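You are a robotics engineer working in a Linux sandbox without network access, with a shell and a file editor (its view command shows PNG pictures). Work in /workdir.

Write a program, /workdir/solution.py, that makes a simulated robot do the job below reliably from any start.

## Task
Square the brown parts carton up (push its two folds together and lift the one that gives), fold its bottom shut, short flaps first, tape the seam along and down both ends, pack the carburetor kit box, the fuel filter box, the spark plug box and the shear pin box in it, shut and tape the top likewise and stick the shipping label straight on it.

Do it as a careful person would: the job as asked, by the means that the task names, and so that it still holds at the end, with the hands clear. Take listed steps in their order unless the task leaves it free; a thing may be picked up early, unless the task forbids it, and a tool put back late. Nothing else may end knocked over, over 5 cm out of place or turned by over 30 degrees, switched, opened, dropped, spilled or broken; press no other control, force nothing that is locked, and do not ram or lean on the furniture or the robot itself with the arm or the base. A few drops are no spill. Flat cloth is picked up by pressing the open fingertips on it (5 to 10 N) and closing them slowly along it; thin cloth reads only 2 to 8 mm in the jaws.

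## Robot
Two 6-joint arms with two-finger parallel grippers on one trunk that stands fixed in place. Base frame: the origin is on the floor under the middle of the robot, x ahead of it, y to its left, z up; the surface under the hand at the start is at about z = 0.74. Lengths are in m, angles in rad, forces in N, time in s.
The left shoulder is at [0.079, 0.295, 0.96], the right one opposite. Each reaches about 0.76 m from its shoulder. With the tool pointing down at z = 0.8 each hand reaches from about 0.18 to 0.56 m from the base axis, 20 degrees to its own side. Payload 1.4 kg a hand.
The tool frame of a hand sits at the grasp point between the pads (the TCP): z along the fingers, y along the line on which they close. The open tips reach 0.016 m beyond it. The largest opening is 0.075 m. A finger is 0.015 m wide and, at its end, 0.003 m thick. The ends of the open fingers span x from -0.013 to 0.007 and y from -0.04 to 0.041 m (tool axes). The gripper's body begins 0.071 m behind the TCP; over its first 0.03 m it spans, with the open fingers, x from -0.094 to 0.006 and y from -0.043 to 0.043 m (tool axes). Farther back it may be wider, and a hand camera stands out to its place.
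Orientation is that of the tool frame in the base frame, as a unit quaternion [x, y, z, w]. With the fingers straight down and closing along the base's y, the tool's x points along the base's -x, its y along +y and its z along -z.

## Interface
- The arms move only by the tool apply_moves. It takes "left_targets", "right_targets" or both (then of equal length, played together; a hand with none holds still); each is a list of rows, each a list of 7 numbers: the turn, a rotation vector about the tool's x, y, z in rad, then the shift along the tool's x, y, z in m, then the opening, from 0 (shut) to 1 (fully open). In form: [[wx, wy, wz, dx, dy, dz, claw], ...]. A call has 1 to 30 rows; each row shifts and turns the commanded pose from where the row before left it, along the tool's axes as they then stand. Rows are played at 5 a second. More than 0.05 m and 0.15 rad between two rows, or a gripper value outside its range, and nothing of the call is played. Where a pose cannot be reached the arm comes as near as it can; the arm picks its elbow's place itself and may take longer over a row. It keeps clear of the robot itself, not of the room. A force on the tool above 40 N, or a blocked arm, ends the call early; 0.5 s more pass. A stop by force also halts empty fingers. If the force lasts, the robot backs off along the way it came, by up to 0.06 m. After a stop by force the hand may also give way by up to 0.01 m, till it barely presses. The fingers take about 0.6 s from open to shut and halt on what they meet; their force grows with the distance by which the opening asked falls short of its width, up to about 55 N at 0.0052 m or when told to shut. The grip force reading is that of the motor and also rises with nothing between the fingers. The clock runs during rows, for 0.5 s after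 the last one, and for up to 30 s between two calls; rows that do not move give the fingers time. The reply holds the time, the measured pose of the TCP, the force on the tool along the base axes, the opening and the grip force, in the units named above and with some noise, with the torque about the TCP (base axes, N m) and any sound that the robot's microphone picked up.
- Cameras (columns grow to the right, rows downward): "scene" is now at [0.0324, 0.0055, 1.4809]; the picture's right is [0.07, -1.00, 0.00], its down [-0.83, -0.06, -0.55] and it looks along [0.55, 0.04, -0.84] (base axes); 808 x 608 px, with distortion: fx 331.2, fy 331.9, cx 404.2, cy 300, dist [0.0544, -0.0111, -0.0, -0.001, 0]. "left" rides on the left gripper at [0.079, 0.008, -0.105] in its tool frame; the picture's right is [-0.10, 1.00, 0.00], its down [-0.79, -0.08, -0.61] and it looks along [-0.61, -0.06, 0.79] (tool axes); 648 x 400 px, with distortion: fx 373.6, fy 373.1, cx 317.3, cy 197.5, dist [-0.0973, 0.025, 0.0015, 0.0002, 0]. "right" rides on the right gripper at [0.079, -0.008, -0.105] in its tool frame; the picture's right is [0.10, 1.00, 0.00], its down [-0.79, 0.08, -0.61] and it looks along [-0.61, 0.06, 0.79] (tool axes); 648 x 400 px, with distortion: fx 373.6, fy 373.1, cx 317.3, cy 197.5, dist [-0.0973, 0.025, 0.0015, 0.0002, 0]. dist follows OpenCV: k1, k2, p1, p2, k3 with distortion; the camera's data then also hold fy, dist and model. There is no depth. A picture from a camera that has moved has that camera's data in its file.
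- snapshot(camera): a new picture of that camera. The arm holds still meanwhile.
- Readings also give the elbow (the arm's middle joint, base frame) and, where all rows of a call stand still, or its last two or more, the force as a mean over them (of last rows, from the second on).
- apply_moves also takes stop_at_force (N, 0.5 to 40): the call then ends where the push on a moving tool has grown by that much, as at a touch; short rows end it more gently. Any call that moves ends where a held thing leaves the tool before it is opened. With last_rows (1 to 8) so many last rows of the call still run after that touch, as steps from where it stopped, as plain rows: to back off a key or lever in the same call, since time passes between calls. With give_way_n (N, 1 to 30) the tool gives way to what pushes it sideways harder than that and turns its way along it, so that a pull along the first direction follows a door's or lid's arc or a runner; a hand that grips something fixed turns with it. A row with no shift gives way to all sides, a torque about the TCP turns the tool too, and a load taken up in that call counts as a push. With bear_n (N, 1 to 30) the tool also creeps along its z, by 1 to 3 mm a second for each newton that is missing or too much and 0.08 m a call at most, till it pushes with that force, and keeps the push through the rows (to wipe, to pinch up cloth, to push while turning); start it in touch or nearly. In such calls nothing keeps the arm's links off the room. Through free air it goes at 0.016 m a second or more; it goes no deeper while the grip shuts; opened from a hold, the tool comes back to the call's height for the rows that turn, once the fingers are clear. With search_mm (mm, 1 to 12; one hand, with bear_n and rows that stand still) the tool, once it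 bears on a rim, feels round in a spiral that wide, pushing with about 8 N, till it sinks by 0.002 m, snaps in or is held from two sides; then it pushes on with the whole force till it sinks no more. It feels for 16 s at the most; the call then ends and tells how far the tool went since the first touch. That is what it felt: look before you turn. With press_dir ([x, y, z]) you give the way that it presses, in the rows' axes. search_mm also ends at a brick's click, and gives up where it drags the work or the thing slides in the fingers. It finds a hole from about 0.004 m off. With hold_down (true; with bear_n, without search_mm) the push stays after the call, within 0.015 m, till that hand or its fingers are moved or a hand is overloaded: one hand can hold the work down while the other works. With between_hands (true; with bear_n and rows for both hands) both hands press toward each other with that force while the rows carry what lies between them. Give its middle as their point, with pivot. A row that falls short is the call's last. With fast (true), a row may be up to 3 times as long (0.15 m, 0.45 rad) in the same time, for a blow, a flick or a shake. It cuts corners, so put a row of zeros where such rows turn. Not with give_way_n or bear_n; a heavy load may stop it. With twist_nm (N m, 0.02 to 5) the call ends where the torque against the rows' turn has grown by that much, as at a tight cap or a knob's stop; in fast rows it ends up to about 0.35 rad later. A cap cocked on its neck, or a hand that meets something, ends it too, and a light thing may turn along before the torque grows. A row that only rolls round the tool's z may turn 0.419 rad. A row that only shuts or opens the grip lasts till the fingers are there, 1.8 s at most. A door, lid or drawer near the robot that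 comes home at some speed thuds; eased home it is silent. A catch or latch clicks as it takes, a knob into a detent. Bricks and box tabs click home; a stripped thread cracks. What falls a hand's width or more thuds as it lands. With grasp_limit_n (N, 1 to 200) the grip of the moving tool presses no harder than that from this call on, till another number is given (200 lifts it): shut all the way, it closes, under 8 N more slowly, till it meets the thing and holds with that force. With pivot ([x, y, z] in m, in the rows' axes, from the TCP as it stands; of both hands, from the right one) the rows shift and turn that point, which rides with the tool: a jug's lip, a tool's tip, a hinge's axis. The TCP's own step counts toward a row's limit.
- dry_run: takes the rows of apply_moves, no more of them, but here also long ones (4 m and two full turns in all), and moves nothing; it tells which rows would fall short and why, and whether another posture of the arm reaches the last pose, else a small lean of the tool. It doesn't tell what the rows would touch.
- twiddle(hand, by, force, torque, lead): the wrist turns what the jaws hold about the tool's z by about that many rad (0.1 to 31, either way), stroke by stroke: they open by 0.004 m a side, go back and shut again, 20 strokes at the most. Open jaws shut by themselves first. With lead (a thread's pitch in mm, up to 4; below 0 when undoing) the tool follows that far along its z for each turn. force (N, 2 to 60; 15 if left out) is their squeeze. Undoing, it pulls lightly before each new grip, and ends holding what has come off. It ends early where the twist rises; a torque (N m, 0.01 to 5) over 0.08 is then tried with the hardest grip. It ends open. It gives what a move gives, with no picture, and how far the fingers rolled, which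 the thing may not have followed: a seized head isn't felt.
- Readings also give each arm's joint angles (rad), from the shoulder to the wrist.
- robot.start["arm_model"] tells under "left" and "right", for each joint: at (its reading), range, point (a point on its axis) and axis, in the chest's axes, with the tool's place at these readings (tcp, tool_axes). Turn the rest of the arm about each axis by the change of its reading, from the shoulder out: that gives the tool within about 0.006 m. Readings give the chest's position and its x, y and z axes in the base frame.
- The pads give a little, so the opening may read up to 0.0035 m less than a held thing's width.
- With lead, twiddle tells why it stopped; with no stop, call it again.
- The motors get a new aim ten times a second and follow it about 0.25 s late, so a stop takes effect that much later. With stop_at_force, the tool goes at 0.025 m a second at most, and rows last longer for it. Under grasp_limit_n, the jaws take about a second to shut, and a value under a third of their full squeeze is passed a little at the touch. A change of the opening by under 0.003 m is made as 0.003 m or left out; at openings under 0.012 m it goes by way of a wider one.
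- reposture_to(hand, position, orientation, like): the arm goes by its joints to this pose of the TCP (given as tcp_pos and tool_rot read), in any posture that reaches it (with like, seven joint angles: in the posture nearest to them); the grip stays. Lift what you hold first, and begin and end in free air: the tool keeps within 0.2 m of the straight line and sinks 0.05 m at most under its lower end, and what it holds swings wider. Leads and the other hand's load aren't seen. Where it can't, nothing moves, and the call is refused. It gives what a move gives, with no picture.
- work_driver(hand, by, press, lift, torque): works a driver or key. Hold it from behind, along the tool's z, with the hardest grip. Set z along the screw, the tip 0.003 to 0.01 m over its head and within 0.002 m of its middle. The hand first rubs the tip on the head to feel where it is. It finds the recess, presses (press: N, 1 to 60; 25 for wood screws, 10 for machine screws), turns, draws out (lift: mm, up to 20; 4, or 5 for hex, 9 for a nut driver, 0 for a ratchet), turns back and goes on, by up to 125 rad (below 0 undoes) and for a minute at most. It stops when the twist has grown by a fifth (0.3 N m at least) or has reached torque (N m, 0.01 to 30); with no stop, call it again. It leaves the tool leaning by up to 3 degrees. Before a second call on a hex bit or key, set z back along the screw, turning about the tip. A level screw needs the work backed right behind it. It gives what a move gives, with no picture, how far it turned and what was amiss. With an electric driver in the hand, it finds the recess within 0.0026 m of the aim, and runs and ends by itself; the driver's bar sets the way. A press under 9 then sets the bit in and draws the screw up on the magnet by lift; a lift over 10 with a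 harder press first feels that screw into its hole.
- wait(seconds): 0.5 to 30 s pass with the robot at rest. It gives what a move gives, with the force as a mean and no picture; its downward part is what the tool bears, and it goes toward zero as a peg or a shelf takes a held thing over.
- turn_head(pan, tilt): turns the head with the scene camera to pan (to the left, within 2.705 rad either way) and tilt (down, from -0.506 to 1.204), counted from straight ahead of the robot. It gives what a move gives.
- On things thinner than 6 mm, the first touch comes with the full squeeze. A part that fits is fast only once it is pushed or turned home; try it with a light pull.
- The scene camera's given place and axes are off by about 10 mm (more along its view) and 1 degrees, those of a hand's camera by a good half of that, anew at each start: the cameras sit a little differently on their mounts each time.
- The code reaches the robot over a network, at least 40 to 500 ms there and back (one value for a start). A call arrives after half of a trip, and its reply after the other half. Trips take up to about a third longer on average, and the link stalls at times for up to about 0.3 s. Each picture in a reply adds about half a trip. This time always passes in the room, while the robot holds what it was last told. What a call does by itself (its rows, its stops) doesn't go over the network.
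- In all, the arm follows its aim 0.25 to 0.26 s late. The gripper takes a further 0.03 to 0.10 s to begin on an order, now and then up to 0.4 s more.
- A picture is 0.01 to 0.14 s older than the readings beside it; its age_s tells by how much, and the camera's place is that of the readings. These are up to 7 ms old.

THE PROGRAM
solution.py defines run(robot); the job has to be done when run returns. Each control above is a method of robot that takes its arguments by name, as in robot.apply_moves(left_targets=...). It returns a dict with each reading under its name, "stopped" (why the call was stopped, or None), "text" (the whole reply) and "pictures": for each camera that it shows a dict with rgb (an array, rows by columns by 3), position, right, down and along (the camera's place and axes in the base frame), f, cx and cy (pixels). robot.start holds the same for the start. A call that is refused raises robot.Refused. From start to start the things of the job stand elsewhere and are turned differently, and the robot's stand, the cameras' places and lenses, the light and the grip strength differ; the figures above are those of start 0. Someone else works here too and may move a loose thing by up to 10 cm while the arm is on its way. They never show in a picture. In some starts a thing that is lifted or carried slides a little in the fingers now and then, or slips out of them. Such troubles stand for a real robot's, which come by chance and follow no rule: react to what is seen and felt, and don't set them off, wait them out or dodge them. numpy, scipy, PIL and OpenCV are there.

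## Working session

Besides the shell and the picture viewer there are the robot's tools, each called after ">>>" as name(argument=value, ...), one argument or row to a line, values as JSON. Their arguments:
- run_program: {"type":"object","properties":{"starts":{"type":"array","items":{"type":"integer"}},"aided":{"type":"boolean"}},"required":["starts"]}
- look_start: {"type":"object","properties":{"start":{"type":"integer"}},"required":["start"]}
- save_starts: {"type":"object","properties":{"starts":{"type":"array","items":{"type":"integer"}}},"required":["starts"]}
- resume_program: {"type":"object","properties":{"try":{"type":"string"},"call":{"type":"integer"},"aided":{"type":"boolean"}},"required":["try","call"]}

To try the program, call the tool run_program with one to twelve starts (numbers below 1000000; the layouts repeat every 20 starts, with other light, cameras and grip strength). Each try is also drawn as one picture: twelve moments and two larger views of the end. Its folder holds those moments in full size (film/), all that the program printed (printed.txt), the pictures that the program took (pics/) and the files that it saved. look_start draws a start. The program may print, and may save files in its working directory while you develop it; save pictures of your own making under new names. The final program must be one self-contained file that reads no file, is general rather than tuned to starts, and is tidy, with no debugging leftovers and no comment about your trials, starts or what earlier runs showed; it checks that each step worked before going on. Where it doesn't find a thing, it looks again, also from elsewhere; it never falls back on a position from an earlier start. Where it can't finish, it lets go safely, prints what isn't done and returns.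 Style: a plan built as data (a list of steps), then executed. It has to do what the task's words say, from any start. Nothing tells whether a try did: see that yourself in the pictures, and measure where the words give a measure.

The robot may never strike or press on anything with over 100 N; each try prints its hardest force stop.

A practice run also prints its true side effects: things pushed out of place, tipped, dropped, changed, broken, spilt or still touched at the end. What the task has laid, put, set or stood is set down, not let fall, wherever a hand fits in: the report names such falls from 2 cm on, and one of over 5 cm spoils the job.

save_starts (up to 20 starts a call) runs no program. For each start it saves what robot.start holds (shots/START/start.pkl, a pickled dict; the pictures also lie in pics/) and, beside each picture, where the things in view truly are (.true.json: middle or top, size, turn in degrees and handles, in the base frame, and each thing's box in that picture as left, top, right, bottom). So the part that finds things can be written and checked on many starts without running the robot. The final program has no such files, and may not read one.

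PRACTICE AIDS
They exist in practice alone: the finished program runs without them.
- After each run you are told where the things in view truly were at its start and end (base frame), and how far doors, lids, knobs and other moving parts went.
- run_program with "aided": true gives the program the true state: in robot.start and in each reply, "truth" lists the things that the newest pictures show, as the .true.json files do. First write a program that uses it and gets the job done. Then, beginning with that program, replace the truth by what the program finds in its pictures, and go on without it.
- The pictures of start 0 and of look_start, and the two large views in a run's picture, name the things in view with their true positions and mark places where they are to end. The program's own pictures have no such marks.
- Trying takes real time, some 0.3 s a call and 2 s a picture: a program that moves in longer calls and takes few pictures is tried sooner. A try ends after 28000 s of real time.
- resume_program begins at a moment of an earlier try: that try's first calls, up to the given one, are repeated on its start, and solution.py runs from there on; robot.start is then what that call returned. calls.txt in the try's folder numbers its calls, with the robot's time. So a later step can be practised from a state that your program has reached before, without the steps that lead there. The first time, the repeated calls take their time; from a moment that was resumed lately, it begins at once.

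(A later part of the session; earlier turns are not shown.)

```bash
cd /workdir; cat src/10_geometry.py src/20_arm.py src/40_body.py
```

```text
"""Square a flat carton, shut and tape its bottom, pack four boxes, shut and tape its top, label it.

The job is the list PLAN at the end of this file. Lengths are in m, forces in N and angles in
degrees, except for joint angles, which are in rad. All places are in the robot's base frame.
"""
import math
from collections import Counter
from dataclasses import astuple, dataclass, field, replace
from functools import partial

import cv2
import numpy as np
from scipy.linalg import block_diag
from scipy.ndimage import binary_closing, binary_dilation, binary_erosion, binary_fill_holes
from scipy.optimize import minimize
from scipy.spatial.transform import Rotation


class Trouble(Exception):
    """A step did not go as it should."""


# ---------------------------------------------------------------------------------------------
# Geometry
# ---------------------------------------------------------------------------------------------

X, Y, Z = np.eye(3)
NOTHING = np.zeros(3)
TABLE = .74


def vec(*values):
    return np.array(values, float)


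def size(v):
    return float(np.linalg.norm(v))


def unit(v):
    return v / size(v)


def sin(angle):
    return math.sin(math.radians(angle))


def cos(angle):
    return math.cos(math.radians(angle))


def atan(y, x):
    return math.degrees(math.atan2(y, x))


def heading(v):
    return atan(v[1], v[0])


def level(angle):
    """The level direction with this heading."""
    return vec(cos(angle), sin(angle), 0)


def nearest(angle, target, period=360):
    """The angle that is equivalent to this one and nearest to the target."""
    return (angle - target + period / 2) % period - period / 2 + target


def at_height(point, z):
    return vec(point[0], point[1], z)


def from_rotvec(w):
    return cv2.Rodrigues(np.asarray(w, float))[0]


def to_rotvec(matrix):
    return Rotation.from_matrix(matrix).as_rotvec()


def spin(axis, angle):
    return from_rotvec(axis * math.radians(angle))


def blend(first, second, share):
    """The orientation part way from the first to the second."""
    return first @ from_rotvec(to_rotvec(first.T @ second) * share)


def frame(z, x):
    """Axes with this z, and with x as near to the given one as it can be."""
    z = unit(z)
    x = unit(x - z * (x @ z))
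    return np.c_[x, np.cross(z, x), z]


def tool(bearing, tilt, roll=0):
    """A hand that leans from straight down toward a bearing; at roll 0 its camera is behind."""
    return spin(Z, bearing) @ spin(Y, -tilt) @ frame(-Z, -X) @ spin(Z, roll)


def tool_along(value, table):
    """The hand for a value between those of a table {value: (bearing, tilt, roll)}."""
    return tool(*[np.interp(value, list(table), column) for column in zip(*table.values())])


@dataclass
class Block:
    """A cuboid."""
    middle: np.ndarray
    axes: np.ndarray
    half: np.ndarray

    def corners(self):
        signs = np.array([(i, j, k) for i in (-1, 1) for j in (-1, 1) for k in (-1, 1)])
        return self.middle + (signs * self.half) @ self.axes.T

    def grown(self, margin):
        return replace(self, half=self.half + margin)

    def gap(self, balls):
        """The least distance to balls, which are rows of x, y, z and radius."""
        beyond = np.abs((balls[:, :3] - self.middle) @ self.axes) - self.half
        outside = np.linalg.norm(np.maximum(beyond, 0), axis=1)
        return float((outside + np.minimum(beyond.max(1), 0) - balls[:, 3]).min())

    def floor_gap(self, other):
        """The distance between the outlines of two upright blocks, as seen from above."""
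        a, b = self.corners(), other.corners()
        sides = np.c_[self.axes[:, :2], other.axes[:, :2]]
        a, b = a @ sides, b @ sides
        return float(np.maximum(a.min(0) - b.max(0), b.min(0) - a.max(0)).max())


def upright(place, bearing, length, width, height, foot=TABLE):
    return Block(at_height(place, foot + height / 2), spin(Z, bearing), vec(length, width, height) / 2)


def ball_row(start, end, radius, count):
    return np.c_[np.linspace(start, end, count), np.full(count, radius)]


def ball_gap(a, b):
    return float((np.linalg.norm(a[:, None, :3] - b[None, :, :3], axis=2) - a[:, None, 3] - b[:, 3]).min())


# ---------------------------------------------------------------------------------------------
# The arms
# ---------------------------------------------------------------------------------------------

LOW = vec(-2.583, -1.536, .3, -1.536, .035, -2.059)
HIGH = vec(3.019, 2.059, 3.054, 1.536, 3.107, 2.059)
STIFFNESS = vec(80, 80, 80, 10, 10, 10)      # N m / rad, of the motors
FLEX = vec(.001, .0012, .0003, .013, .009, .013)   # rad / N m, behind the motors
MOST_YIELD = .105       # a hand that stays much farther behind its command counts as blocked
FLANGE = np.array([[0., 0, 1], [0, 1, 0], [-1, 0, 0]])
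WIDEST = .075
TIP = vec(0, 0, .016)
FINGER_BALLS = 14
BASE_PLATE = Block(vec(0, 0, .835), np.eye(3), vec(.16, .44, .015))


def chain(side, q):
    """The TCP, the tool's axes, and a point on and the axis of each joint (side 1 is left)."""
    axes = (-side * Z, Y, Y, Y, side * Z, -side * X)
    zeros = (0, 0, math.pi / 2, 0, math.pi / 2, 0)
    links = ((.02, 0, 0), (0, 0, .264), (.245, 0, .06), (.074, 0, 0), (0, 0, 0), (.1663, 0, -.044))
    point, turn, points, hinges = vec(.06, side * .3, .96), np.eye(3), [], []
    for angle, axis, zero, link in zip(q, axes, zeros, links):
        points.append(point)
        hinges.append(turn @ axis)
        turn = turn @ from_rotvec(axis * (angle - zero))
        point = point + turn @ link
    return point, turn @ FLANGE, np.array(points), np.array(hinges)


def solve_joints(side, point, turn):
    """The joints for a pose, regardless of their ranges. Beyond its reach the arm is stretched."""
    wrist = point - turn @ vec(.044, 0, .1663) - vec(.06, side * .3, .96)
    swing = math.atan2(wrist[1], wrist[0])
    hand = from_rotvec(-swing * Z) @ turn @ FLANGE.T
    sway, pitch = math.asin(np.clip(hand[1, 0], -1, 1)), math.atan2(-hand[2, 0], hand[0, 0])
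    rest = from_rotvec(-sway * Z) @ from_rotvec(-pitch * Y) @ hand
    out = math.hypot(wrist[0], wrist[1]) - .02 - .074 * math.cos(pitch)
    up = wrist[2] + .074 * math.sin(pitch)
    upper, fore = .264, math.hypot(.245, .06)
    span = (out ** 2 + up ** 2 - upper ** 2 - fore ** 2) / (2 * upper * fore)
    bend = math.acos(np.clip(span, -1, 1))
    shoulder = math.atan2(out, up) - math.atan2(fore * math.sin(bend), upper + fore * math.cos(bend))
    elbow = bend + math.atan2(.06, .245)
    nod = nearest(pitch - shoulder - elbow + math.pi / 2, 0, 2 * math.pi)
    return vec(-side * swing, shoulder, elbow - max(0, span - 1), nod, math.pi / 2 + side * sway,
               -side * math.atan2(rest[2, 1], rest[1, 1]))


def leeway(q):
    """How far the joints are from the ends of their ranges."""
    return float(min((q - LOW).min(), (HIGH - q).min()))


def weight_torque(side, q):
    """What the arm's own weight exerts on each joint."""
    point, turn, joints, hinges = chain(side, q)
    masses = ((1., (joints[1] + joints[2]) / 2), (.9, (joints[2] + joints[3]) / 2),
              (.4, (joints[3] + joints[4]) / 2), (.35, joints[4]), (.55, point - turn @ vec(.04, 0, .09)))
    torque = np.zeros(6)
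    for n, (mass, middle) in enumerate(masses, 2):
        torque[:n] += (np.cross(middle - joints[:n], -9.81 * mass * Z) * hinges[:n]).sum(1)
    return torque


def hand_balls(opening):
    """Balls that fill a hand, in the tool frame; those of the fingers come first."""
    finger = ((0, .003, .009, .007), (-.008, .005, -.006, .011), (-.004, .007, -.026, .011),
              (-.026, .008, -.026, .014), (-.008, .011, -.05, .015), (-.04, .011, -.048, .016),
              (-.076, .012, -.055, .017))
    balls = [(x, s * (opening / 2 + y), z, r) for x, y, z, r in finger for s in (-1, 1)]
    balls += [(x, y, -.086, .024) for x in (-.072, -.016) for y in (-.022, .022)]
    balls += [(-.044, 0, -.115, .032), (-.044, 0, -.155, .032), (.02, 0, -.108, .011),
              (.055, 0, -.12, .011), (.088, 0, -.12, .019)]
    return np.array(balls)


def arm_balls(side, q, opening, load=None):
    """Balls that fill an arm and its load. The last seven are the upper arm."""
    point, turn, joints, hinges = chain(side, q)
    hand = hand_balls(opening) if load is None else np.r_[hand_balls(opening), load]
    motor = side * hinges[4]
    crook = joints[2] - np.cross(hinges[2], unit(joints[3] - joints[2])) * .055
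    return np.r_[np.c_[point + hand[:, :3] @ turn.T, hand[:, 3]],
                 ball_row(joints[4], joints[4] + motor * .055, .032, 3),
                 ball_row(joints[3], joints[4] + motor * .04, .032, 3),
                 ball_row(joints[3], crook, .036, 8), ball_row(joints[2], joints[1], .042, 7)]


def body_gap(balls):
    """How far an arm is from the robot's base plate and head mast."""
    mast = (np.hypot(balls[:, 0] + .04, balls[:, 1]) - balls[:, 3]).min() - .04
    return min(BASE_PLATE.gap(balls[:-7]), mast)


@dataclass
class Goal:
    """The tool's point `at` is to rest at `place` and exert `push` (and `twist`) there."""
    place: np.ndarray
    turn: np.ndarray
    grip: float = None
    push: np.ndarray = field(default_factory=NOTHING.copy)
    at: np.ndarray = field(default_factory=TIP.copy)
    twist: np.ndarray = field(default_factory=NOTHING.copy)

    def joints(self, side):
        return solve_joints(side, self.place - self.turn @ self.at, self.turn)

    def shifted(self, step, **changes):
        return replace(self, place=self.place + step, **changes)


class Arm:
    """One arm: its readings, its commanded pose, and how both differ from where it truly is."""

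    def __init__(self, name, side):
        self.name, self.side = name, side
        self.offset, self.flex = np.zeros(6), FLEX.copy()
        self.reading = self.opening = self.aim = None
        self.grip = 1.
        self.load = None       # balls that fill what the hand holds, in the tool frame
        self.put_back = None   # a function that sets down what the hand holds

    def read(self, reply):
        self.reading = np.delete(reply[self.name + '_joint angles'], 2)
        self.opening = reply[self.name + '_opening']

    def relax(self, reply):
        """Take the measured pose as the commanded one, as the robot does after a stop."""
        self.aim = (np.array(reply[self.name + '_tcp_pos']),
                    Rotation.from_quat(reply[self.name + '_tool_rot']).as_matrix())

    def aim_joints(self):
        return solve_joints(self.side, *self.aim)

    def torque(self):
        return STIFFNESS * (self.aim_joints() - self.reading)

    def joints(self):
        return self.reading + self.offset + self.flex * (weight_torque(self.side, self.reading) - self.torque())

    def turn(self):
        return chain(self.side, self.joints())[1]

    def point(self, at=TIP):
        point, turn = chain(self.side, self.joints())[:2]
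        return point + turn @ at

    def here(self, at=TIP, **changes):
        return Goal(self.point(at), self.turn(), at=at, **changes)

    def balls(self, q=None):
        return arm_balls(self.side, self.joints() if q is None else q, self.opening, self.load)

    def comfort(self, goal, blocks=()):
        """The least of the joints' leeway at a goal and ten times the arm's clearance there."""
        q, opening = goal.joints(self.side), WIDEST * (self.grip if goal.grip is None else goal.grip)
        balls = arm_balls(self.side, q, opening)
        above = (balls[FINGER_BALLS:, 2] - balls[FINGER_BALLS:, 3]).min() - TABLE
        comfort = min(leeway(q), 10 * min(above, body_gap(balls) + .01, *(block.gap(balls) for block in blocks)))
        if goal.push.any():
            q = q + self.effort(goal, q) / STIFFNESS
            comfort = min(comfort, leeway(q) + .1, 10 * (body_gap(arm_balls(self.side, q, opening)) + .015))
        return comfort

    def ease(self, goal, wanted=.2):
        """The goal, with the hand leaned outward as far as it takes to give the joints some leeway."""
        if leeway(goal.joints(self.side)) >= wanted:
            return goal
        outward = tool(heading(goal.place - vec(.06, self.side * .3, 0)), 70)[:, 2]
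        axis = unit(np.cross(goal.turn[:, 2], outward))
        leaned = [replace(goal, turn=spin(axis, angle) @ goal.turn) for angle in range(0, 42, 2)]
        return max(leaned, key=lambda each: min(wanted, leeway(each.joints(self.side))))

    def effort(self, goal, q):
        """The joints' torques that make a goal's force."""
        point, _, joints, hinges = chain(self.side, q)
        torque = np.cross(hinges, goal.place - joints) @ goal.push + hinges @ goal.twist
        return torque / max(1, size(chain(self.side, q + torque / STIFFNESS)[0] - point) / MOST_YIELD)

    def command(self, goal):
        """The joints to ask for, so that the soft arm reaches a goal and exerts its force."""
        q = self.ease(goal, .04).joints(self.side)
        if leeway(q) < -.15:
            raise Trouble(f'the {self.name} hand cannot reach there')
        torque = self.effort(goal, q)
        q = q - self.offset - self.flex * (weight_torque(self.side, q) - torque) + torque / STIFFNESS
        return np.clip(q, LOW + .005, HIGH - .005)


# ---------------------------------------------------------------------------------------------
# Moving and looking
# ---------------------------------------------------------------------------------------------

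class Body:
    """The robot, commanded in true places."""

    def __init__(self, robot):
        self.robot = robot
        self.left, self.right = self.arms = Arm('left', 1), Arm('right', -1)
        self.errors = {side: Calibration.USUAL[part] for side, part in Calibration.PART.items()}
        self.heard = ''
        for arm in self.arms:
            arm.read(robot.start)
            arm.relax(robot.start)

    def call(self, name, **arguments):
        try:
            reply = getattr(self.robot, name)(**arguments)
        except self.robot.Refused as refusal:
            raise Trouble(f'the robot refused a move ({refusal})') from refusal
        if 'left_tcp_pos' in reply:
            for arm in self.arms:
                arm.read(reply)
        self.heard += ''.join(line for line in reply['text'].splitlines() if 'heard' in line)
        return reply

    def other(self, arm):
        return self.right if arm is self.left else self.left

    def wait(self, seconds):
        self.call('wait', seconds=seconds)

    def calibrate(self, errors):
        self.errors = errors
        for arm in self.arms:
            arm.offset, arm.flex = errors[arm.side][6:12], errors[arm.side][12:18]

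    def look(self, arm=None):
        """A picture from the head, or from a hand."""
        camera = arm.name if arm else 'scene'
        view = View(self.call('snapshot', camera=camera)['pictures'][camera], arm)
        view.place, view.axes = view.pose(self.errors[view.side])
        view.robot = np.concatenate([each.balls()[:FINGER_BALLS if each is arm else None] for each in self.arms])
        return view

    def play(self, tracks, **options):
        """Send {arm: [(TCP, axes, grip), ...]} as rows."""
        count = max(map(len, tracks.values()))
        for start in range(0, count, 30):
            targets = {}
            for arm, track in tracks.items():
                rows = []
                for k in range(start, min(start + 30, count)):
                    point, turn, arm.grip = track[min(k, len(track) - 1)]
                    old_point, old_turn = arm.aim
                    rows.append([*to_rotvec(old_turn.T @ turn), *((point - old_point) @ old_turn), arm.grip])
                    arm.aim = point, turn
                targets[arm.name + '_targets'] = np.array(rows).tolist()
            reply = self.call('apply_moves', **targets, **options)
            short = [key for key in reply if 'hand out of reach' in key]
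            if reply['stopped'] or short:
                for arm in tracks:
                    arm.relax(reply)
                raise Trouble(f'a move ended early ({reply["stopped"] or short[0]})')

    def move(self, goals, step=.03, swing=.12, **options):
        """Take the hands along straight lines through {arm: [goal, ...]}, in step with each other."""
        tracks = {arm: [(*arm.aim, arm.grip)] for arm in goals}
        for k in range(max(map(len, goals.values()))):
            ends, rows = {}, 1
            for arm, track in tracks.items():
                goal = goals[arm][min(k, len(goals[arm]) - 1)]
                point, turn = chain(arm.side, arm.command(goal))[:2]
                ends[arm] = point, turn, track[-1][2] if goal.grip is None else goal.grip
                rows = max(rows, math.ceil(size(point - track[-1][0]) / step),
                           math.ceil(size(to_rotvec(track[-1][1].T @ turn)) / swing))
            for arm, (point, turn, grip) in ends.items():
                old_point, old_turn, _ = tracks[arm][-1]
                tracks[arm] += [(old_point + (point - old_point) * share, blend(old_turn, turn, share), grip)
                                for share in np.arange(1, rows + 1) / rows]
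        self.play({arm: track[1:] for arm, track in tracks.items()}, **options)

    def go(self, arm, *goals, **options):
        self.move({arm: list(goals)}, **options)

    def set_grip(self, arm, grip, **options):
        self.play({arm: [(*arm.aim, grip)] * 3}, **options)

    def release(self, arm, grip):
        arm.load = arm.put_back = None
        self.set_grip(arm, grip)

    def travel(self, arm, goal, blocks=(), step=.04):
        """Take a hand through free air to a goal, by its joints and clear of everything."""
        end = arm.command(arm.ease(goal))
        grip = arm.grip if goal.grip is None else goal.grip
        route = find_route(arm, arm.aim_joints(), end, self.other(arm).balls(), blocks)
        track = []
        for a, b in zip(route, route[1:]):
            for rows in range(1, 200):
                poses = [chain(arm.side, q)[:2] for q in np.linspace(a, b, rows + 1)]
                if all(size(p[0] - q[0]) < step and np.trace(p[1].T @ q[1]) > 1 + 2 * math.cos(3.5 * step)
                       for p, q in zip(poses, poses[1:])):
                    break
            track += [(*pose, grip) for pose in poses[1:]]
        self.play({arm: track})

    def creep(self, arm, *goals):
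        """Go from goal to goal and make up for the joints' friction; returns what that adds."""
        trim = NOTHING
        for goal in goals:
            self.go(arm, goal.shifted(trim), step=.01)
            miss = goal.place - arm.point(goal.at)
            trim = (trim + .5 * miss).clip(-.012, .012)
            note('miss', miss)  #DEV
        return trim


def clearance(balls, other, blocks):
    """How far an arm is from the table, the robot, the other arm and the blocks."""
    return min((balls[:, 2] - balls[:, 3]).min() - TABLE, body_gap(balls) + .01, ball_gap(balls, other) - .015,
               *(block.gap(balls) for block in blocks), 1)


def find_route(arm, start, end, other, blocks):
    """Joint waypoints from start to end that keep clear, or as clear as the two ends are."""
    def room(q):
        return clearance(arm.balls(q + arm.offset), other, blocks)

    ends = [(q, room(q)) for q in (start, end)]

    def shortfall(route):
        worst = 0
        for a, b in zip(route, route[1:]):
            for q in np.linspace(a, b, 3 + int(np.abs(b - a).max() / .08))[1:]:
                needed = min(.03, *(gap + .08 * max(0, np.abs(q - near).max() - .1) - .003 for near, gap in ends))
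                worst = max(worst, needed - room(q))
                if worst > best[0]:
                    return worst
        return worst

    def lifted(q, rise):
        point, turn = chain(arm.side, q)[:2]
        return np.clip(solve_joints(arm.side, point + Z * rise, turn), LOW + .03, HIGH - .03)

    routes = [[start, end]]
    for rise in (.05, .1, .16, .23):
        routes += [[start, lifted((start + end) / 2, rise), end], [start, lifted(start, rise), end],
                   [start, lifted(end, rise), end], [start, lifted(start, rise), lifted(end, rise), end]]
    chance = np.random.default_rng(0)
    for _ in range(60):
        via = np.clip(lifted((start + end) / 2, .12) + chance.normal(0, .35, 6), LOW + .1, HIGH - .1)
        routes.append([start, lifted(start, .07), via, lifted(end, .07), end])
    best = (.02, None)
    for route in routes:
        best = min(best, (shortfall(route), route), key=lambda pair: pair[0])
        if best[0] <= 0:
            break
    if best[1] is None:
        raise Trouble(f'the {arm.name} hand finds no free way')
    return best[1]
```

```bash
cd /workdir; cat src/50_things.py src/60_job.py
```

```text
# ---------------------------------------------------------------------------------------------
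# The things, and how to find them
# ---------------------------------------------------------------------------------------------

# Colours after balancing on the grey table: least and greatest hue, and the saturation at an edge.
BROWN = (22, 40, .22)
ORANGE = (20, 40, .56)
RED = (-18, 14, .33)
GUN_COLOURS = (-18, 40, .52)


def balanced(view):
    """Hue, saturation and brightness, such that the table is grey and of brightness 1."""
    if not hasattr(view, 'hsv'):
        spots = np.array([(x, y, TABLE) for x in np.arange(.25, .62, .01) for y in np.arange(-.6, .5, .01)])
        u, v = view.pixels(spots).round().astype(int).T
        seen = (u >= 0) & (u < view.rgb.shape[1]) & (v >= 0) & (v < view.rgb.shape[0])
        colours = view.rgb[v[seen], u[seen]][~hidden(view)[v[seen], u[seen]]] + 1.
        colours = colours[np.ptp(colours, axis=1) < .3 * colours.max(1)]
        grey = np.median(colours, axis=0) if len(colours) > 20 else vec(115, 115, 115)
        view.hsv = cv2.cvtColor(((view.rgb + 1.) / grey).astype(np.float32), cv2.COLOR_RGB2HSV)
    return view.hsv


def outline(view, points):
    return cv2.convexHull(view.pixels(points).astype(np.float32))[:, 0]


def hidden(view, blocks=()):
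    """The pixels that the robot or these blocks may cover."""
    mask = np.zeros(view.rgb.shape[:2], np.uint8)
    depths = (view.robot[:, :3] - view.place) @ view.axes[:, 2]
    for pixel, radius, depth in zip(view.pixels(view.robot[:, :3]), view.robot[:, 3], depths):
        if depth > .03:
            slant = math.hypot(1, size(view.slopes(pixel)) / 2)
            cv2.circle(mask, pixel.astype(int).tolist(), int((radius + .003) * slant / depth * view.focus[0] + 2), 1, -1)
    for block in [*blocks, *([] if view.side else [BASE_PLATE])]:
        cv2.fillConvexPoly(mask, outline(view, block.corners()).round().astype(np.int32), 1)
    return mask > 0


def tinted(view, colour):
    """For each pixel, from 1 where it has this colour to -1 where it has not."""
    low, high, edge = colour
    hue, saturation, brightness = cv2.split(balanced(view))
    inside = (high - low) / 2 - np.abs(nearest(hue, (low + high) / 2) - (low + high) / 2)
    return np.minimum.reduce([(saturation - edge) / .12, inside / 3, (brightness - .2) / .05]).clip(-1, 1)


def patches(evidence, least=25):
    """The pixels of each connected patch, largest first."""
    mask = cv2.morphologyEx((evidence > 0).astype(np.uint8), cv2.MORPH_CLOSE, np.ones((3, 3), np.uint8))
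    _, labels, stats, _ = cv2.connectedComponentsWithStats(mask)
    order = [n for n in np.argsort(-stats[:, cv2.CC_STAT_AREA]) if n and stats[n, cv2.CC_STAT_AREA] >= least]
    return [np.argwhere(labels == n)[:, ::-1] for n in order[:12]]


def within_reach(point):
    return -.05 < point[0] < .8 and abs(point[1]) < .75


class Fit:
    """Lays the outline of a shape over the evidence in a picture.

    A shape is a function from numbers to solids, each given by its corners. `cover` tells how well
    the pixels within the outline agree, `spill` how much of its border is of the same colour, and
    `seen` how much of it is in view.
    """

    def __init__(self, view, evidence, shape, starts, steps, unknown):
        self.view, self.shape = view, shape
        pixels = view.pixels(np.concatenate([solid for start in starts for solid in shape(start)]))
        pad = 8 + .15 * np.ptp(pixels, axis=0).max()
        self.corner = np.floor(pixels.min(0) - pad).clip(-500, 1000)
        self.extent = np.ceil(pixels.max(0) + pad - self.corner).clip(1, 900).astype(int)
        self.zoom = float(np.clip(300 / self.extent.max(), .5, 4))
        self.known, self.evidence = self.cut(~unknown), self.cut(np.where(unknown, 0, evidence))
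        self.values = self.refine(np.array(max(starts, key=self.score), float), steps)
        inside = self.draw(self.values) > 127
        border = (cv2.dilate(inside.astype(np.uint8), np.ones((17, 17), np.uint8)) > 0) & ~cv2.dilate(
            inside.astype(np.uint8), np.ones((7, 7), np.uint8)).astype(bool)
        self.seen = self.known[inside].sum() / max(1, inside.sum())
        self.cover = (self.evidence[inside] > 0).sum() / max(1, self.known[inside].sum())
        self.spill = (self.evidence[border] > 0).sum() / max(1, self.known[border].sum())
        self.quality = self.cover - self.spill if self.seen > .3 else 0

    def cut(self, picture):
        return cv2.warpAffine(picture.astype(np.float32), np.c_[np.eye(2), -self.corner] * self.zoom,
                              (self.extent * self.zoom).astype(int).tolist())

    def polygon(self, solid):
        return (((outline(self.view, solid) - self.corner) * self.zoom).clip(-5000, 5000) * 16).astype(np.int32)

    def draw(self, values):
        mask = np.zeros(self.evidence.shape, np.uint8)
        for solid in self.shape(values):
            cv2.fillConvexPoly(mask, self.polygon(solid), 255, cv2.LINE_AA, 4)
        return mask

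    def score(self, values):
        return float(np.vdot(self.draw(values).astype(np.float32), self.evidence)) / 255

    def refine(self, values, steps):
        for scale in (1, .3):
            simplex = values + np.r_[[np.zeros(len(steps))], np.diag(steps) * scale]
            values = minimize(lambda tried: -self.score(tried), values, method='Nelder-Mead', options=dict(
                initial_simplex=simplex, maxfev=50 * len(steps), xatol=1, fatol=.3)).x
        return values


class CartonFit(Fit):
    """A fit of faces that are each of even brightness; later faces cover earlier ones.

    The numbers are x, y, bearing, shear and the flaps' angles. The last five leave their
    expected values only for good evidence.
    """

    def __init__(self, view, evidence, shape, starts, steps, unknown):
        self.expected, self.shade = starts[0][3:], None
        super().__init__(view, evidence, shape, starts, steps, unknown)

    def score(self, values):
        if self.shade is None:
            self.shade = self.cut(np.log(balanced(self.view)[..., 2] + .3))
        faces = np.zeros(self.evidence.shape, np.uint8)
        for n, face in enumerate(self.shape(values), 1):
            cv2.fillConvexPoly(faces, self.polygon(face), n, cv2.LINE_8, 4)
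        counted = (faces > 0) & (self.known > .9)
        labels, shade = faces[counted], self.shade[counted]
        means = np.bincount(labels, shade) / np.bincount(labels).clip(1)
        uneven = np.minimum(np.abs(shade - means[labels]) * 1.5, .6).sum()
        surprise = 25 * np.log1p(((values[3:] - self.expected) / 8) ** 2).sum() + 10 * abs(values[3])
        return float(self.evidence[counted].sum() - uneven - surprise * self.zoom ** 2)

    def refine(self, values, steps):
        values = np.r_[super().refine(values, steps)[:4], values[4:]]
        for k in range(4, len(values)):
            values = max((np.r_[values[:k], angle, values[k + 1:]] for angle in range(-40, 100, 8)), key=self.score)
        return super().refine(values, steps)


def thickest(patch):
    """The pixel that lies deepest inside a patch."""
    corner = patch.min(0) - 1
    mask = np.zeros(np.ptp(patch, axis=0) + 3, np.uint8)
    mask[tuple((patch - corner).T)] = 1
    return corner + np.unravel_index(cv2.distanceTransform(mask, cv2.DIST_L2, 5).argmax(), mask.shape)


def search(view, evidence, shape, height, bearings, unknown, centre=lambda patch: patch.mean(0), least=.65):
    """Fit a shape of x, y and bearing to each patch that may be it; returns the best fit or None."""
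    fits = []
    for patch in patches(np.where(unknown, 0, evidence)):
        middle = view.on_level(centre(patch), height)[0]
        starts = [vec(*middle[:2], bearing) for bearing in bearings]
        expected = cv2.contourArea(outline(view, np.concatenate(shape(starts[0]))))
        if within_reach(middle) and .12 < len(patch) / max(expected, 1) < 2.5:
            fits.append(Fit(view, evidence, shape, starts, (.008, .008, 8), unknown))
    best = max(fits, key=lambda fit: fit.quality * min(1, fit.seen + .3), default=None)
    return best if best and best.quality > least else None


@dataclass(eq=False)
class Box:
    name: str
    measures: tuple
    colour: tuple
    place: np.ndarray = None
    bearing: float = 0.
    packed: bool = False

    def block(self, values=None, foot=TABLE):
        x, y, bearing = (*self.place[:2], self.bearing) if values is None else values
        return upright((x, y), bearing, *self.measures, foot)

    def evidence(self, view, lettering):
        return cv2.morphologyEx(tinted(view, self.colour), cv2.MORPH_CLOSE, np.ones((lettering, lettering)))

    def find(self, view, blocks=()):
        fit = search(view, self.evidence(view, 21 if view.side else 7), lambda values: [self.block(values).corners()],
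                     TABLE + self.measures[2] * .7, range(0, 180, 15), hidden(view, blocks))
        if fit:
            self.place, self.bearing = at_height(fit.values, TABLE), fit.values[2]
        return fit


@dataclass(eq=False)
class Gun:
    """The tape gun. Its own axes: x from the handle's middle to the roller, z up as it lies."""
    place: np.ndarray = None
    bearing: float = 0.
    name = 'tape gun'
    HEIGHT = TABLE + .029
    ROLL = vec(.1244, .024, 0)
    ROLLER = vec(.231, -.032, 0)
    BALANCE, WEIGHT = vec(.11, .01, 0), 4.5
    SOLIDS = (Block(NOTHING, np.eye(3), vec(.06, .011, .015)).corners(),
              ROLL + [level(angle) * .054 + Z * z for angle in range(0, 360, 20) for z in (-.025, .025)])

    def point(self, own):
        return self.place + spin(Z, self.bearing) @ own

    def block(self):
        return upright(self.point(vec(.093, .017, 0)), self.bearing, .307, .125, .06)

    def find(self, view, blocks=()):
        def shape(values):
            return [at_height(values, self.HEIGHT) + (solid - self.ROLL) @ spin(Z, values[2]).T for solid in self.SOLIDS]

        fit = search(view, tinted(view, GUN_COLOURS), shape, self.HEIGHT, range(0, 360, 4),
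                     hidden(view, blocks), thickest, .7)
        if fit:
            self.bearing = nearest(fit.values[2], -50)
            self.place = at_height(fit.values, self.HEIGHT) - spin(Z, self.bearing) @ self.ROLL
        return fit


@dataclass(eq=False)
class Label:
    """The label, lying level. The bearing points away from the end that overhangs its feeder."""
    place: np.ndarray = None
    bearing: float = 0.
    height: float = TABLE + .075
    name = 'shipping label'
    LENGTH, WIDTH = .114, .076

    def shape(self, values):
        return [upright(values, values[2], self.LENGTH, self.WIDTH, 0, self.height).corners()]

    def feeder(self):
        return upright(self.place + level(self.bearing) * .026, self.bearing, .125, .125, .075)

    @staticmethod
    def evidence(view):
        _, saturation, brightness = cv2.split(balanced(view))
        white = np.minimum((brightness - 1.35) / .25, (.25 - saturation) / .05).clip(-1, 1)
        return cv2.morphologyEx(white, cv2.MORPH_CLOSE, np.ones((21, 21) if view.side else (7, 7)))

    def find(self, view, blocks=()):
        fit = search(view, self.evidence(view), self.shape, self.height, range(0, 180, 15), hidden(view, blocks))
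        if fit:
            self.place = at_height(fit.values, self.height)
            self.bearing = nearest(fit.values[2], heading(self.place) / 2, 180)
        return fit

    def refine(self, view):
        """Fit it again, near where it is thought to be."""
        fit = Fit(view, self.evidence(view), self.shape, [(*self.place[:2], self.bearing)], (.008, .008, 5), hidden(view))
        self.place, self.bearing = at_height(fit.values, self.height), fit.values[2]
        return fit


@dataclass(eq=False)
class FlatCarton:
    """The folded carton. The bearing points from its bottom flaps to its top flaps."""
    place: np.ndarray = None
    bearing: float = 0.
    name = 'flat carton'

    def block(self, values=None):
        x, y, bearing = (*self.place[:2], self.bearing) if values is None else values
        return upright((x, y), bearing, .256, .361, .009)

    def point(self, ahead, left, up):
        return self.place + spin(Z, self.bearing) @ vec(ahead, left, up)

    def find(self, view, blocks=()):
        evidence = np.minimum(tinted(view, BROWN), -tinted(view, GUN_COLOURS))
        fit = search(view, cv2.morphologyEx(evidence, cv2.MORPH_CLOSE, np.ones((5, 5))),
                     lambda values: [self.block(values).corners()], TABLE + .009, range(-90, 90, 6),
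                     hidden(view, blocks))
        if fit:
            self.place, self.bearing = at_height(fit.values, TABLE), nearest(fit.values[2], 0, 180)
        return fit


@dataclass(eq=False)
class Carton:
    """The squared carton. The bearing runs along its seam, away from the robot.

    `flaps` are the angles of the near, far, left and right flap of the end that is being shut:
    0 is in line with the wall, 90 is shut. `quarters` counts the quarter turns from bottom up.
    """
    place: np.ndarray
    bearing: float
    flaps: np.ndarray
    quarters: int = 0
    shear: float = 0.
    name = 'carton'
    LENGTH, WIDTH, HEIGHT, FLAP, BOARD = .21, .15, .106, .075, .0037

    @property
    def along(self):
        return level(self.bearing)

    @property
    def across(self):
        return level(self.bearing + 90)

    @property
    def middle(self):
        return at_height(self.place, TABLE + (.129, .109, .0567)[self.quarters])

    def point(self, along, across, up):
        """A point, counted from the middle of the shut upper face."""
        return self.middle + self.along * along + self.across * across + Z * (self.HEIGHT / 2 + self.BOARD + up)

    def block(self):
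        if self.quarters == 1:
            return upright(self.place - self.along * .036, self.bearing, .19, .165, .22)
        height = self.point(0, 0, self.FLAP * max(0, *map(cos, self.flaps)))[2] - TABLE
        near, far, left, right = (self.FLAP * sin(max(0, -angle)) for angle in self.flaps)
        return upright(self.place + (self.along * (far - near) + self.across * (left - right)) / 2, self.bearing,
                       .22 + near + far, .16 + left + right, height)

    def faces(self, eye):
        """The floor, the walls and the flaps, in the order in which they cover each other."""
        rim = np.array([X * along * (self.LENGTH + self.BOARD) + level(90 + self.shear) * across * (self.WIDTH + self.BOARD)
                        + Z * self.HEIGHT for along, across in ((-1, -1), (-1, 1), (1, 1), (1, -1))]) / 2
        drop, walls, flaps = Z * (.181 if self.quarters == 0 else .109), [], []
        for k, angle in zip((0, 2, 1, 3), self.flaps):
            a, b = rim[k], rim[(k + 1) % 4]
            walls.append([a - drop, b - drop, b, a])
            slot, rise = unit(b - a) * .002, Z * self.BOARD * (sin(angle) / 2 - (k % 2 == 0))
            a, b = a + slot + rise, b - slot + rise
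            reach = (Z * cos(angle) + unit(np.cross(slot, Z)) * sin(angle)) * (self.FLAP + self.BOARD / 2 * sin(angle))
            flaps.append([a, b, b + reach, a + reach])
        axes = spin(Z, self.bearing) @ spin(Y, -90 * (self.quarters == 1))
        floor, walls, flaps = (self.middle + np.array(part) @ axes.T for part in ([rim - drop], walls, flaps))
        return [*floor, *(face for part in (walls, flaps)
                          for face in sorted(part, key=lambda face: -size(face[2:].mean(0) - eye)))]

    def find(self, view, blocks=(), clutter=False):
        def posed(values):
            return replace(self, place=at_height(values, TABLE), bearing=values[2], shear=values[3],
                           flaps=values[4:] if len(values) > 4 else self.flaps)

        evidence, unknown = tinted(view, BROWN), hidden(view, blocks) | clutter
        solid = cv2.morphologyEx((evidence > 0).astype(np.uint8), cv2.MORPH_CLOSE, np.ones((5, 5), np.uint8))
        evidence[binary_erosion(binary_fill_holes(solid), iterations=2)] = 1
        places = [view.on_level(patch.mean(0), self.point(0, 0, -.04)[2])[0]
                  for patch in patches(np.where(unknown, 0, evidence), 3000)]
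        places = [self.place] + [place for place in places if size((place - self.place)[:2]) < .16]
        count = 4 if self.quarters == 1 else 8
        starts = [np.r_[place[:2], self.bearing + turn, 0, self.flaps][:count] for place in places for turn in (-15, 0, 15)]
        fit = CartonFit(view, evidence, lambda values: posed(values).faces(view.place), starts,
                        (.008, .008, 5, 5, 10, 10, 10, 10)[:count], unknown)
        vars(self).update(vars(posed(fit.values)))
        return fit


def find_leaflet(marks):
    """The leaning board with the instructions, as the plane that holds the most marks."""
    marks = marks[(marks[:, 2] > TABLE + .02) & (marks[:, 2] < TABLE + .3) & (marks[:, 0] < .9)]
    best = []
    for bearing in range(-70, 71):
        axes = spin(Z, bearing) @ spin(Y, 27)
        depths = marks @ axes[:, 0]
        for depth in np.arange(.1, .5, .004) - TABLE * sin(27) + .25:
            on = np.abs(depths - depth) < .005
            if on.sum() > len(best):
                best, found = marks[on], (axes, depth)
    if len(best) < 20:
        return None
    axes, depth = found
    across = np.percentile(best @ axes[:, 1], (3, 97)).mean()
    middle = axes @ vec(depth, across, (TABLE + .133 - depth * axes[2, 0]) / axes[2, 2])
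    return Block(middle, axes, vec(.004, .23, .155))


def boxes():
    return [Box('carburetor kit box', (.100, .054, .034), (200, 245, .3)),
            Box('fuel filter box', (.085, .042, .042), (90, 150, .24)),
            Box('spark plug box', (.088, .050, .026), (41, 66, .4)),
            Box('shear pin box', (.070, .045, .030), RED)]


# ---------------------------------------------------------------------------------------------
# The scene
# ---------------------------------------------------------------------------------------------

PARK = {side: Goal(vec(.26, side * .5, 1.03), tool(side * 30, 25), 1) for side in (1, -1)}
SURVEY = [(.24, -.26, .92, 80, 65, 95), (.48, -.28, .97, 50, 15, -50), (.41, -.12, .94, 10, 60, -110),
          (.38, -.36, .94, 10, 70, -20), (.37, -.17, .92, 10, 70, 15), (.28, .10, .91, 15, 70, 55),
          (.42, -.04, .95, -35, 70, -60), (.49, -.01, 1.04, 85, 60, 85)]
UNSEEN = [upright(vec(.55, 0), 0, .6, 1.4, .09), upright(vec(.75, 0), 0, .3, 1.4, .4)]
WORK_PLACE, WORK_BEARING = vec(.41, -.04, TABLE), -35


class Job:
    """What is known about the things on the table."""

    def __init__(self, body):
        self.body = body
        self.flat, self.carton = FlatCarton(), None
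        self.gun, self.label, self.boxes = Gun(), Label(), boxes()
        self.gun_home = self.gun_spot = self.label_grip = self.leaflet = self.first_view = self.view = None
        self.work_pose = WORK_PLACE, WORK_BEARING
        self.clutter = False        # the brown pixels of the leaflet, as the head sees it

    def blocks(self, *without):
        """Blocks that fill the things which a hand must keep clear of."""
        things = [self.carton or self.flat, self.gun, *(box for box in self.boxes if not box.packed)]
        blocks = [thing.block() for thing in things if thing.place is not None and thing not in without]
        if self.label.place is not None and self.label not in without:
            blocks.append(self.label.feeder())
        return blocks + [self.leaflet or UNSEEN[1]]

    def travel(self, arm, goal, *without):
        self.body.travel(arm, goal, self.blocks(*without))

    def park(self, *arms):
        for arm in arms or self.body.arms:
            if size(arm.point() - PARK[arm.side].place) > .02:
                self.travel(arm, PARK[arm.side])

    def find(self, *things):
        """Find things with the head's camera, from further sides if need be."""
        body, missing = self.body, list(things)
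        for attempt, (pan, tilt) in enumerate(((0, 1.), (-.5, 1.15), (.5, 1.15))):
            if attempt:
                body.call('turn_head', pan=pan, tilt=tilt)
            view = body.look()
            for thing in list(missing):
                fit = thing.find(view, [self.gun.block()] if thing in self.boxes and self.gun.place is not None else [])
                note('find', thing.name, fit and (thing.place, float(thing.bearing), round(fit.quality * 100), round(fit.seen * 100)))  #DEV
                if fit:
                    missing.remove(thing)
            if not missing:
                break
        if attempt:
            body.call('turn_head', pan=0, tilt=1.)
        if missing:
            raise Trouble(f'the {missing[0].name} is not to be seen')

    def confirm(self, thing):
        """Look past the waiting hands whether a thing is still where it was."""
        seen = replace(thing)
        fit = seen.find(self.body.look())
        note('confirm', thing.name, fit and (seen.place - thing.place, float(seen.bearing - thing.bearing), round(fit.quality * 100), round(fit.seen * 100)))  #DEV
        if fit and (size(seen.place - thing.place) > .015 or abs(nearest(seen.bearing - thing.bearing, 0)) > 6):
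            thing.place, thing.bearing = seen.place, seen.bearing
            raise Trouble(f'the {thing.name} has been moved')

    def on_table(self, block):
        """Whether the head saw the grey table top under this block, where nothing was in the way."""
        view = self.first_view
        spots = [block.middle + block.axes @ (block.half * (i, j, -1)) for i in (-1, 0, 1) for j in (-1, 0, 1)]
        u, v = view.pixels(spots).round().astype(int).clip(0, np.array(view.rgb.shape[1::-1]) - 1).T
        return view.table[v, u].all()

    def see_carton(self, flaps=None):
        """Find the standing carton, whose flaps should be at these angles."""
        carton = self.carton
        if flaps is not None:
            carton.flaps = np.array(flaps, float)
        self.view = self.body.look()
        fit = carton.find(self.view, [self.gun.block()] if self.body.right.load is None else [], self.clutter)
        note('carton', carton.place[:2], float(carton.bearing), float(carton.shear), carton.flaps, round(fit.quality * 100), DEV.carton_error(carton))  #DEV
        if fit.quality < .85:
            raise Trouble('the carton does not stand as it should')
        return carton


def work_pose(feeder):
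    """Where the carton is folded and taped: it leaves the gun room beside the label's feeder."""
    for shift in np.arange(0, .061, .01):
        place, bearing = WORK_PLACE + Y * shift, WORK_BEARING + 100 * shift
        zones = upright(place, bearing, .24, .17, .1), upright(place + level(bearing) * .13, bearing, .1, .07, .1)
        if min(zone.floor_gap(feeder) for zone in zones) > .03:
            break
    return place, bearing


def survey(job):
    """Look round with all cameras, calibrate them and the arms, and find everything."""
    body, views = job.body, []
    for arm in body.arms:
        body.travel(arm, PARK[arm.side], UNSEEN)
    for pan, tilt in ((.4, .9), (-.4, .9), (0, .7), (0, 1.)):
        body.call('turn_head', pan=pan, tilt=tilt)
        views.append(body.look())
    for arm in body.arms:
        for x, y, z, bearing, tilt, roll in SURVEY:
            flip = -arm.side
            body.travel(arm, Goal(vec(x, flip * y, z), tool(flip * bearing, tilt, flip * roll)), UNSEEN)
            body.wait(.5)
            views.append(body.look(arm))
        body.travel(arm, PARK[arm.side], UNSEEN)
    calibration = Calibration(views)
    body.calibrate(calibration.result())
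    job.leaflet = find_leaflet(calibration.points[calibration.sure_marks()])
    job.find(job.gun, job.flat, job.label, *job.boxes)
    job.work_pose = work_pose(job.label.feeder())
    view, flat = body.look(), job.flat.block()
    brown = (tinted(view, BROWN) > 0) & ~hidden(view, [flat.grown(.015)])
    _, saturation, brightness = cv2.split(balanced(view))
    things = hidden(view, [block.grown(.015) for block in job.blocks()[:-1]])
    view.table, job.first_view = binary_closing((saturation < .2) & (brightness > .5) | things, iterations=2), view
    job.clutter = binary_dilation(brown & hidden(view, [job.leaflet or UNSEEN[1]]))
```

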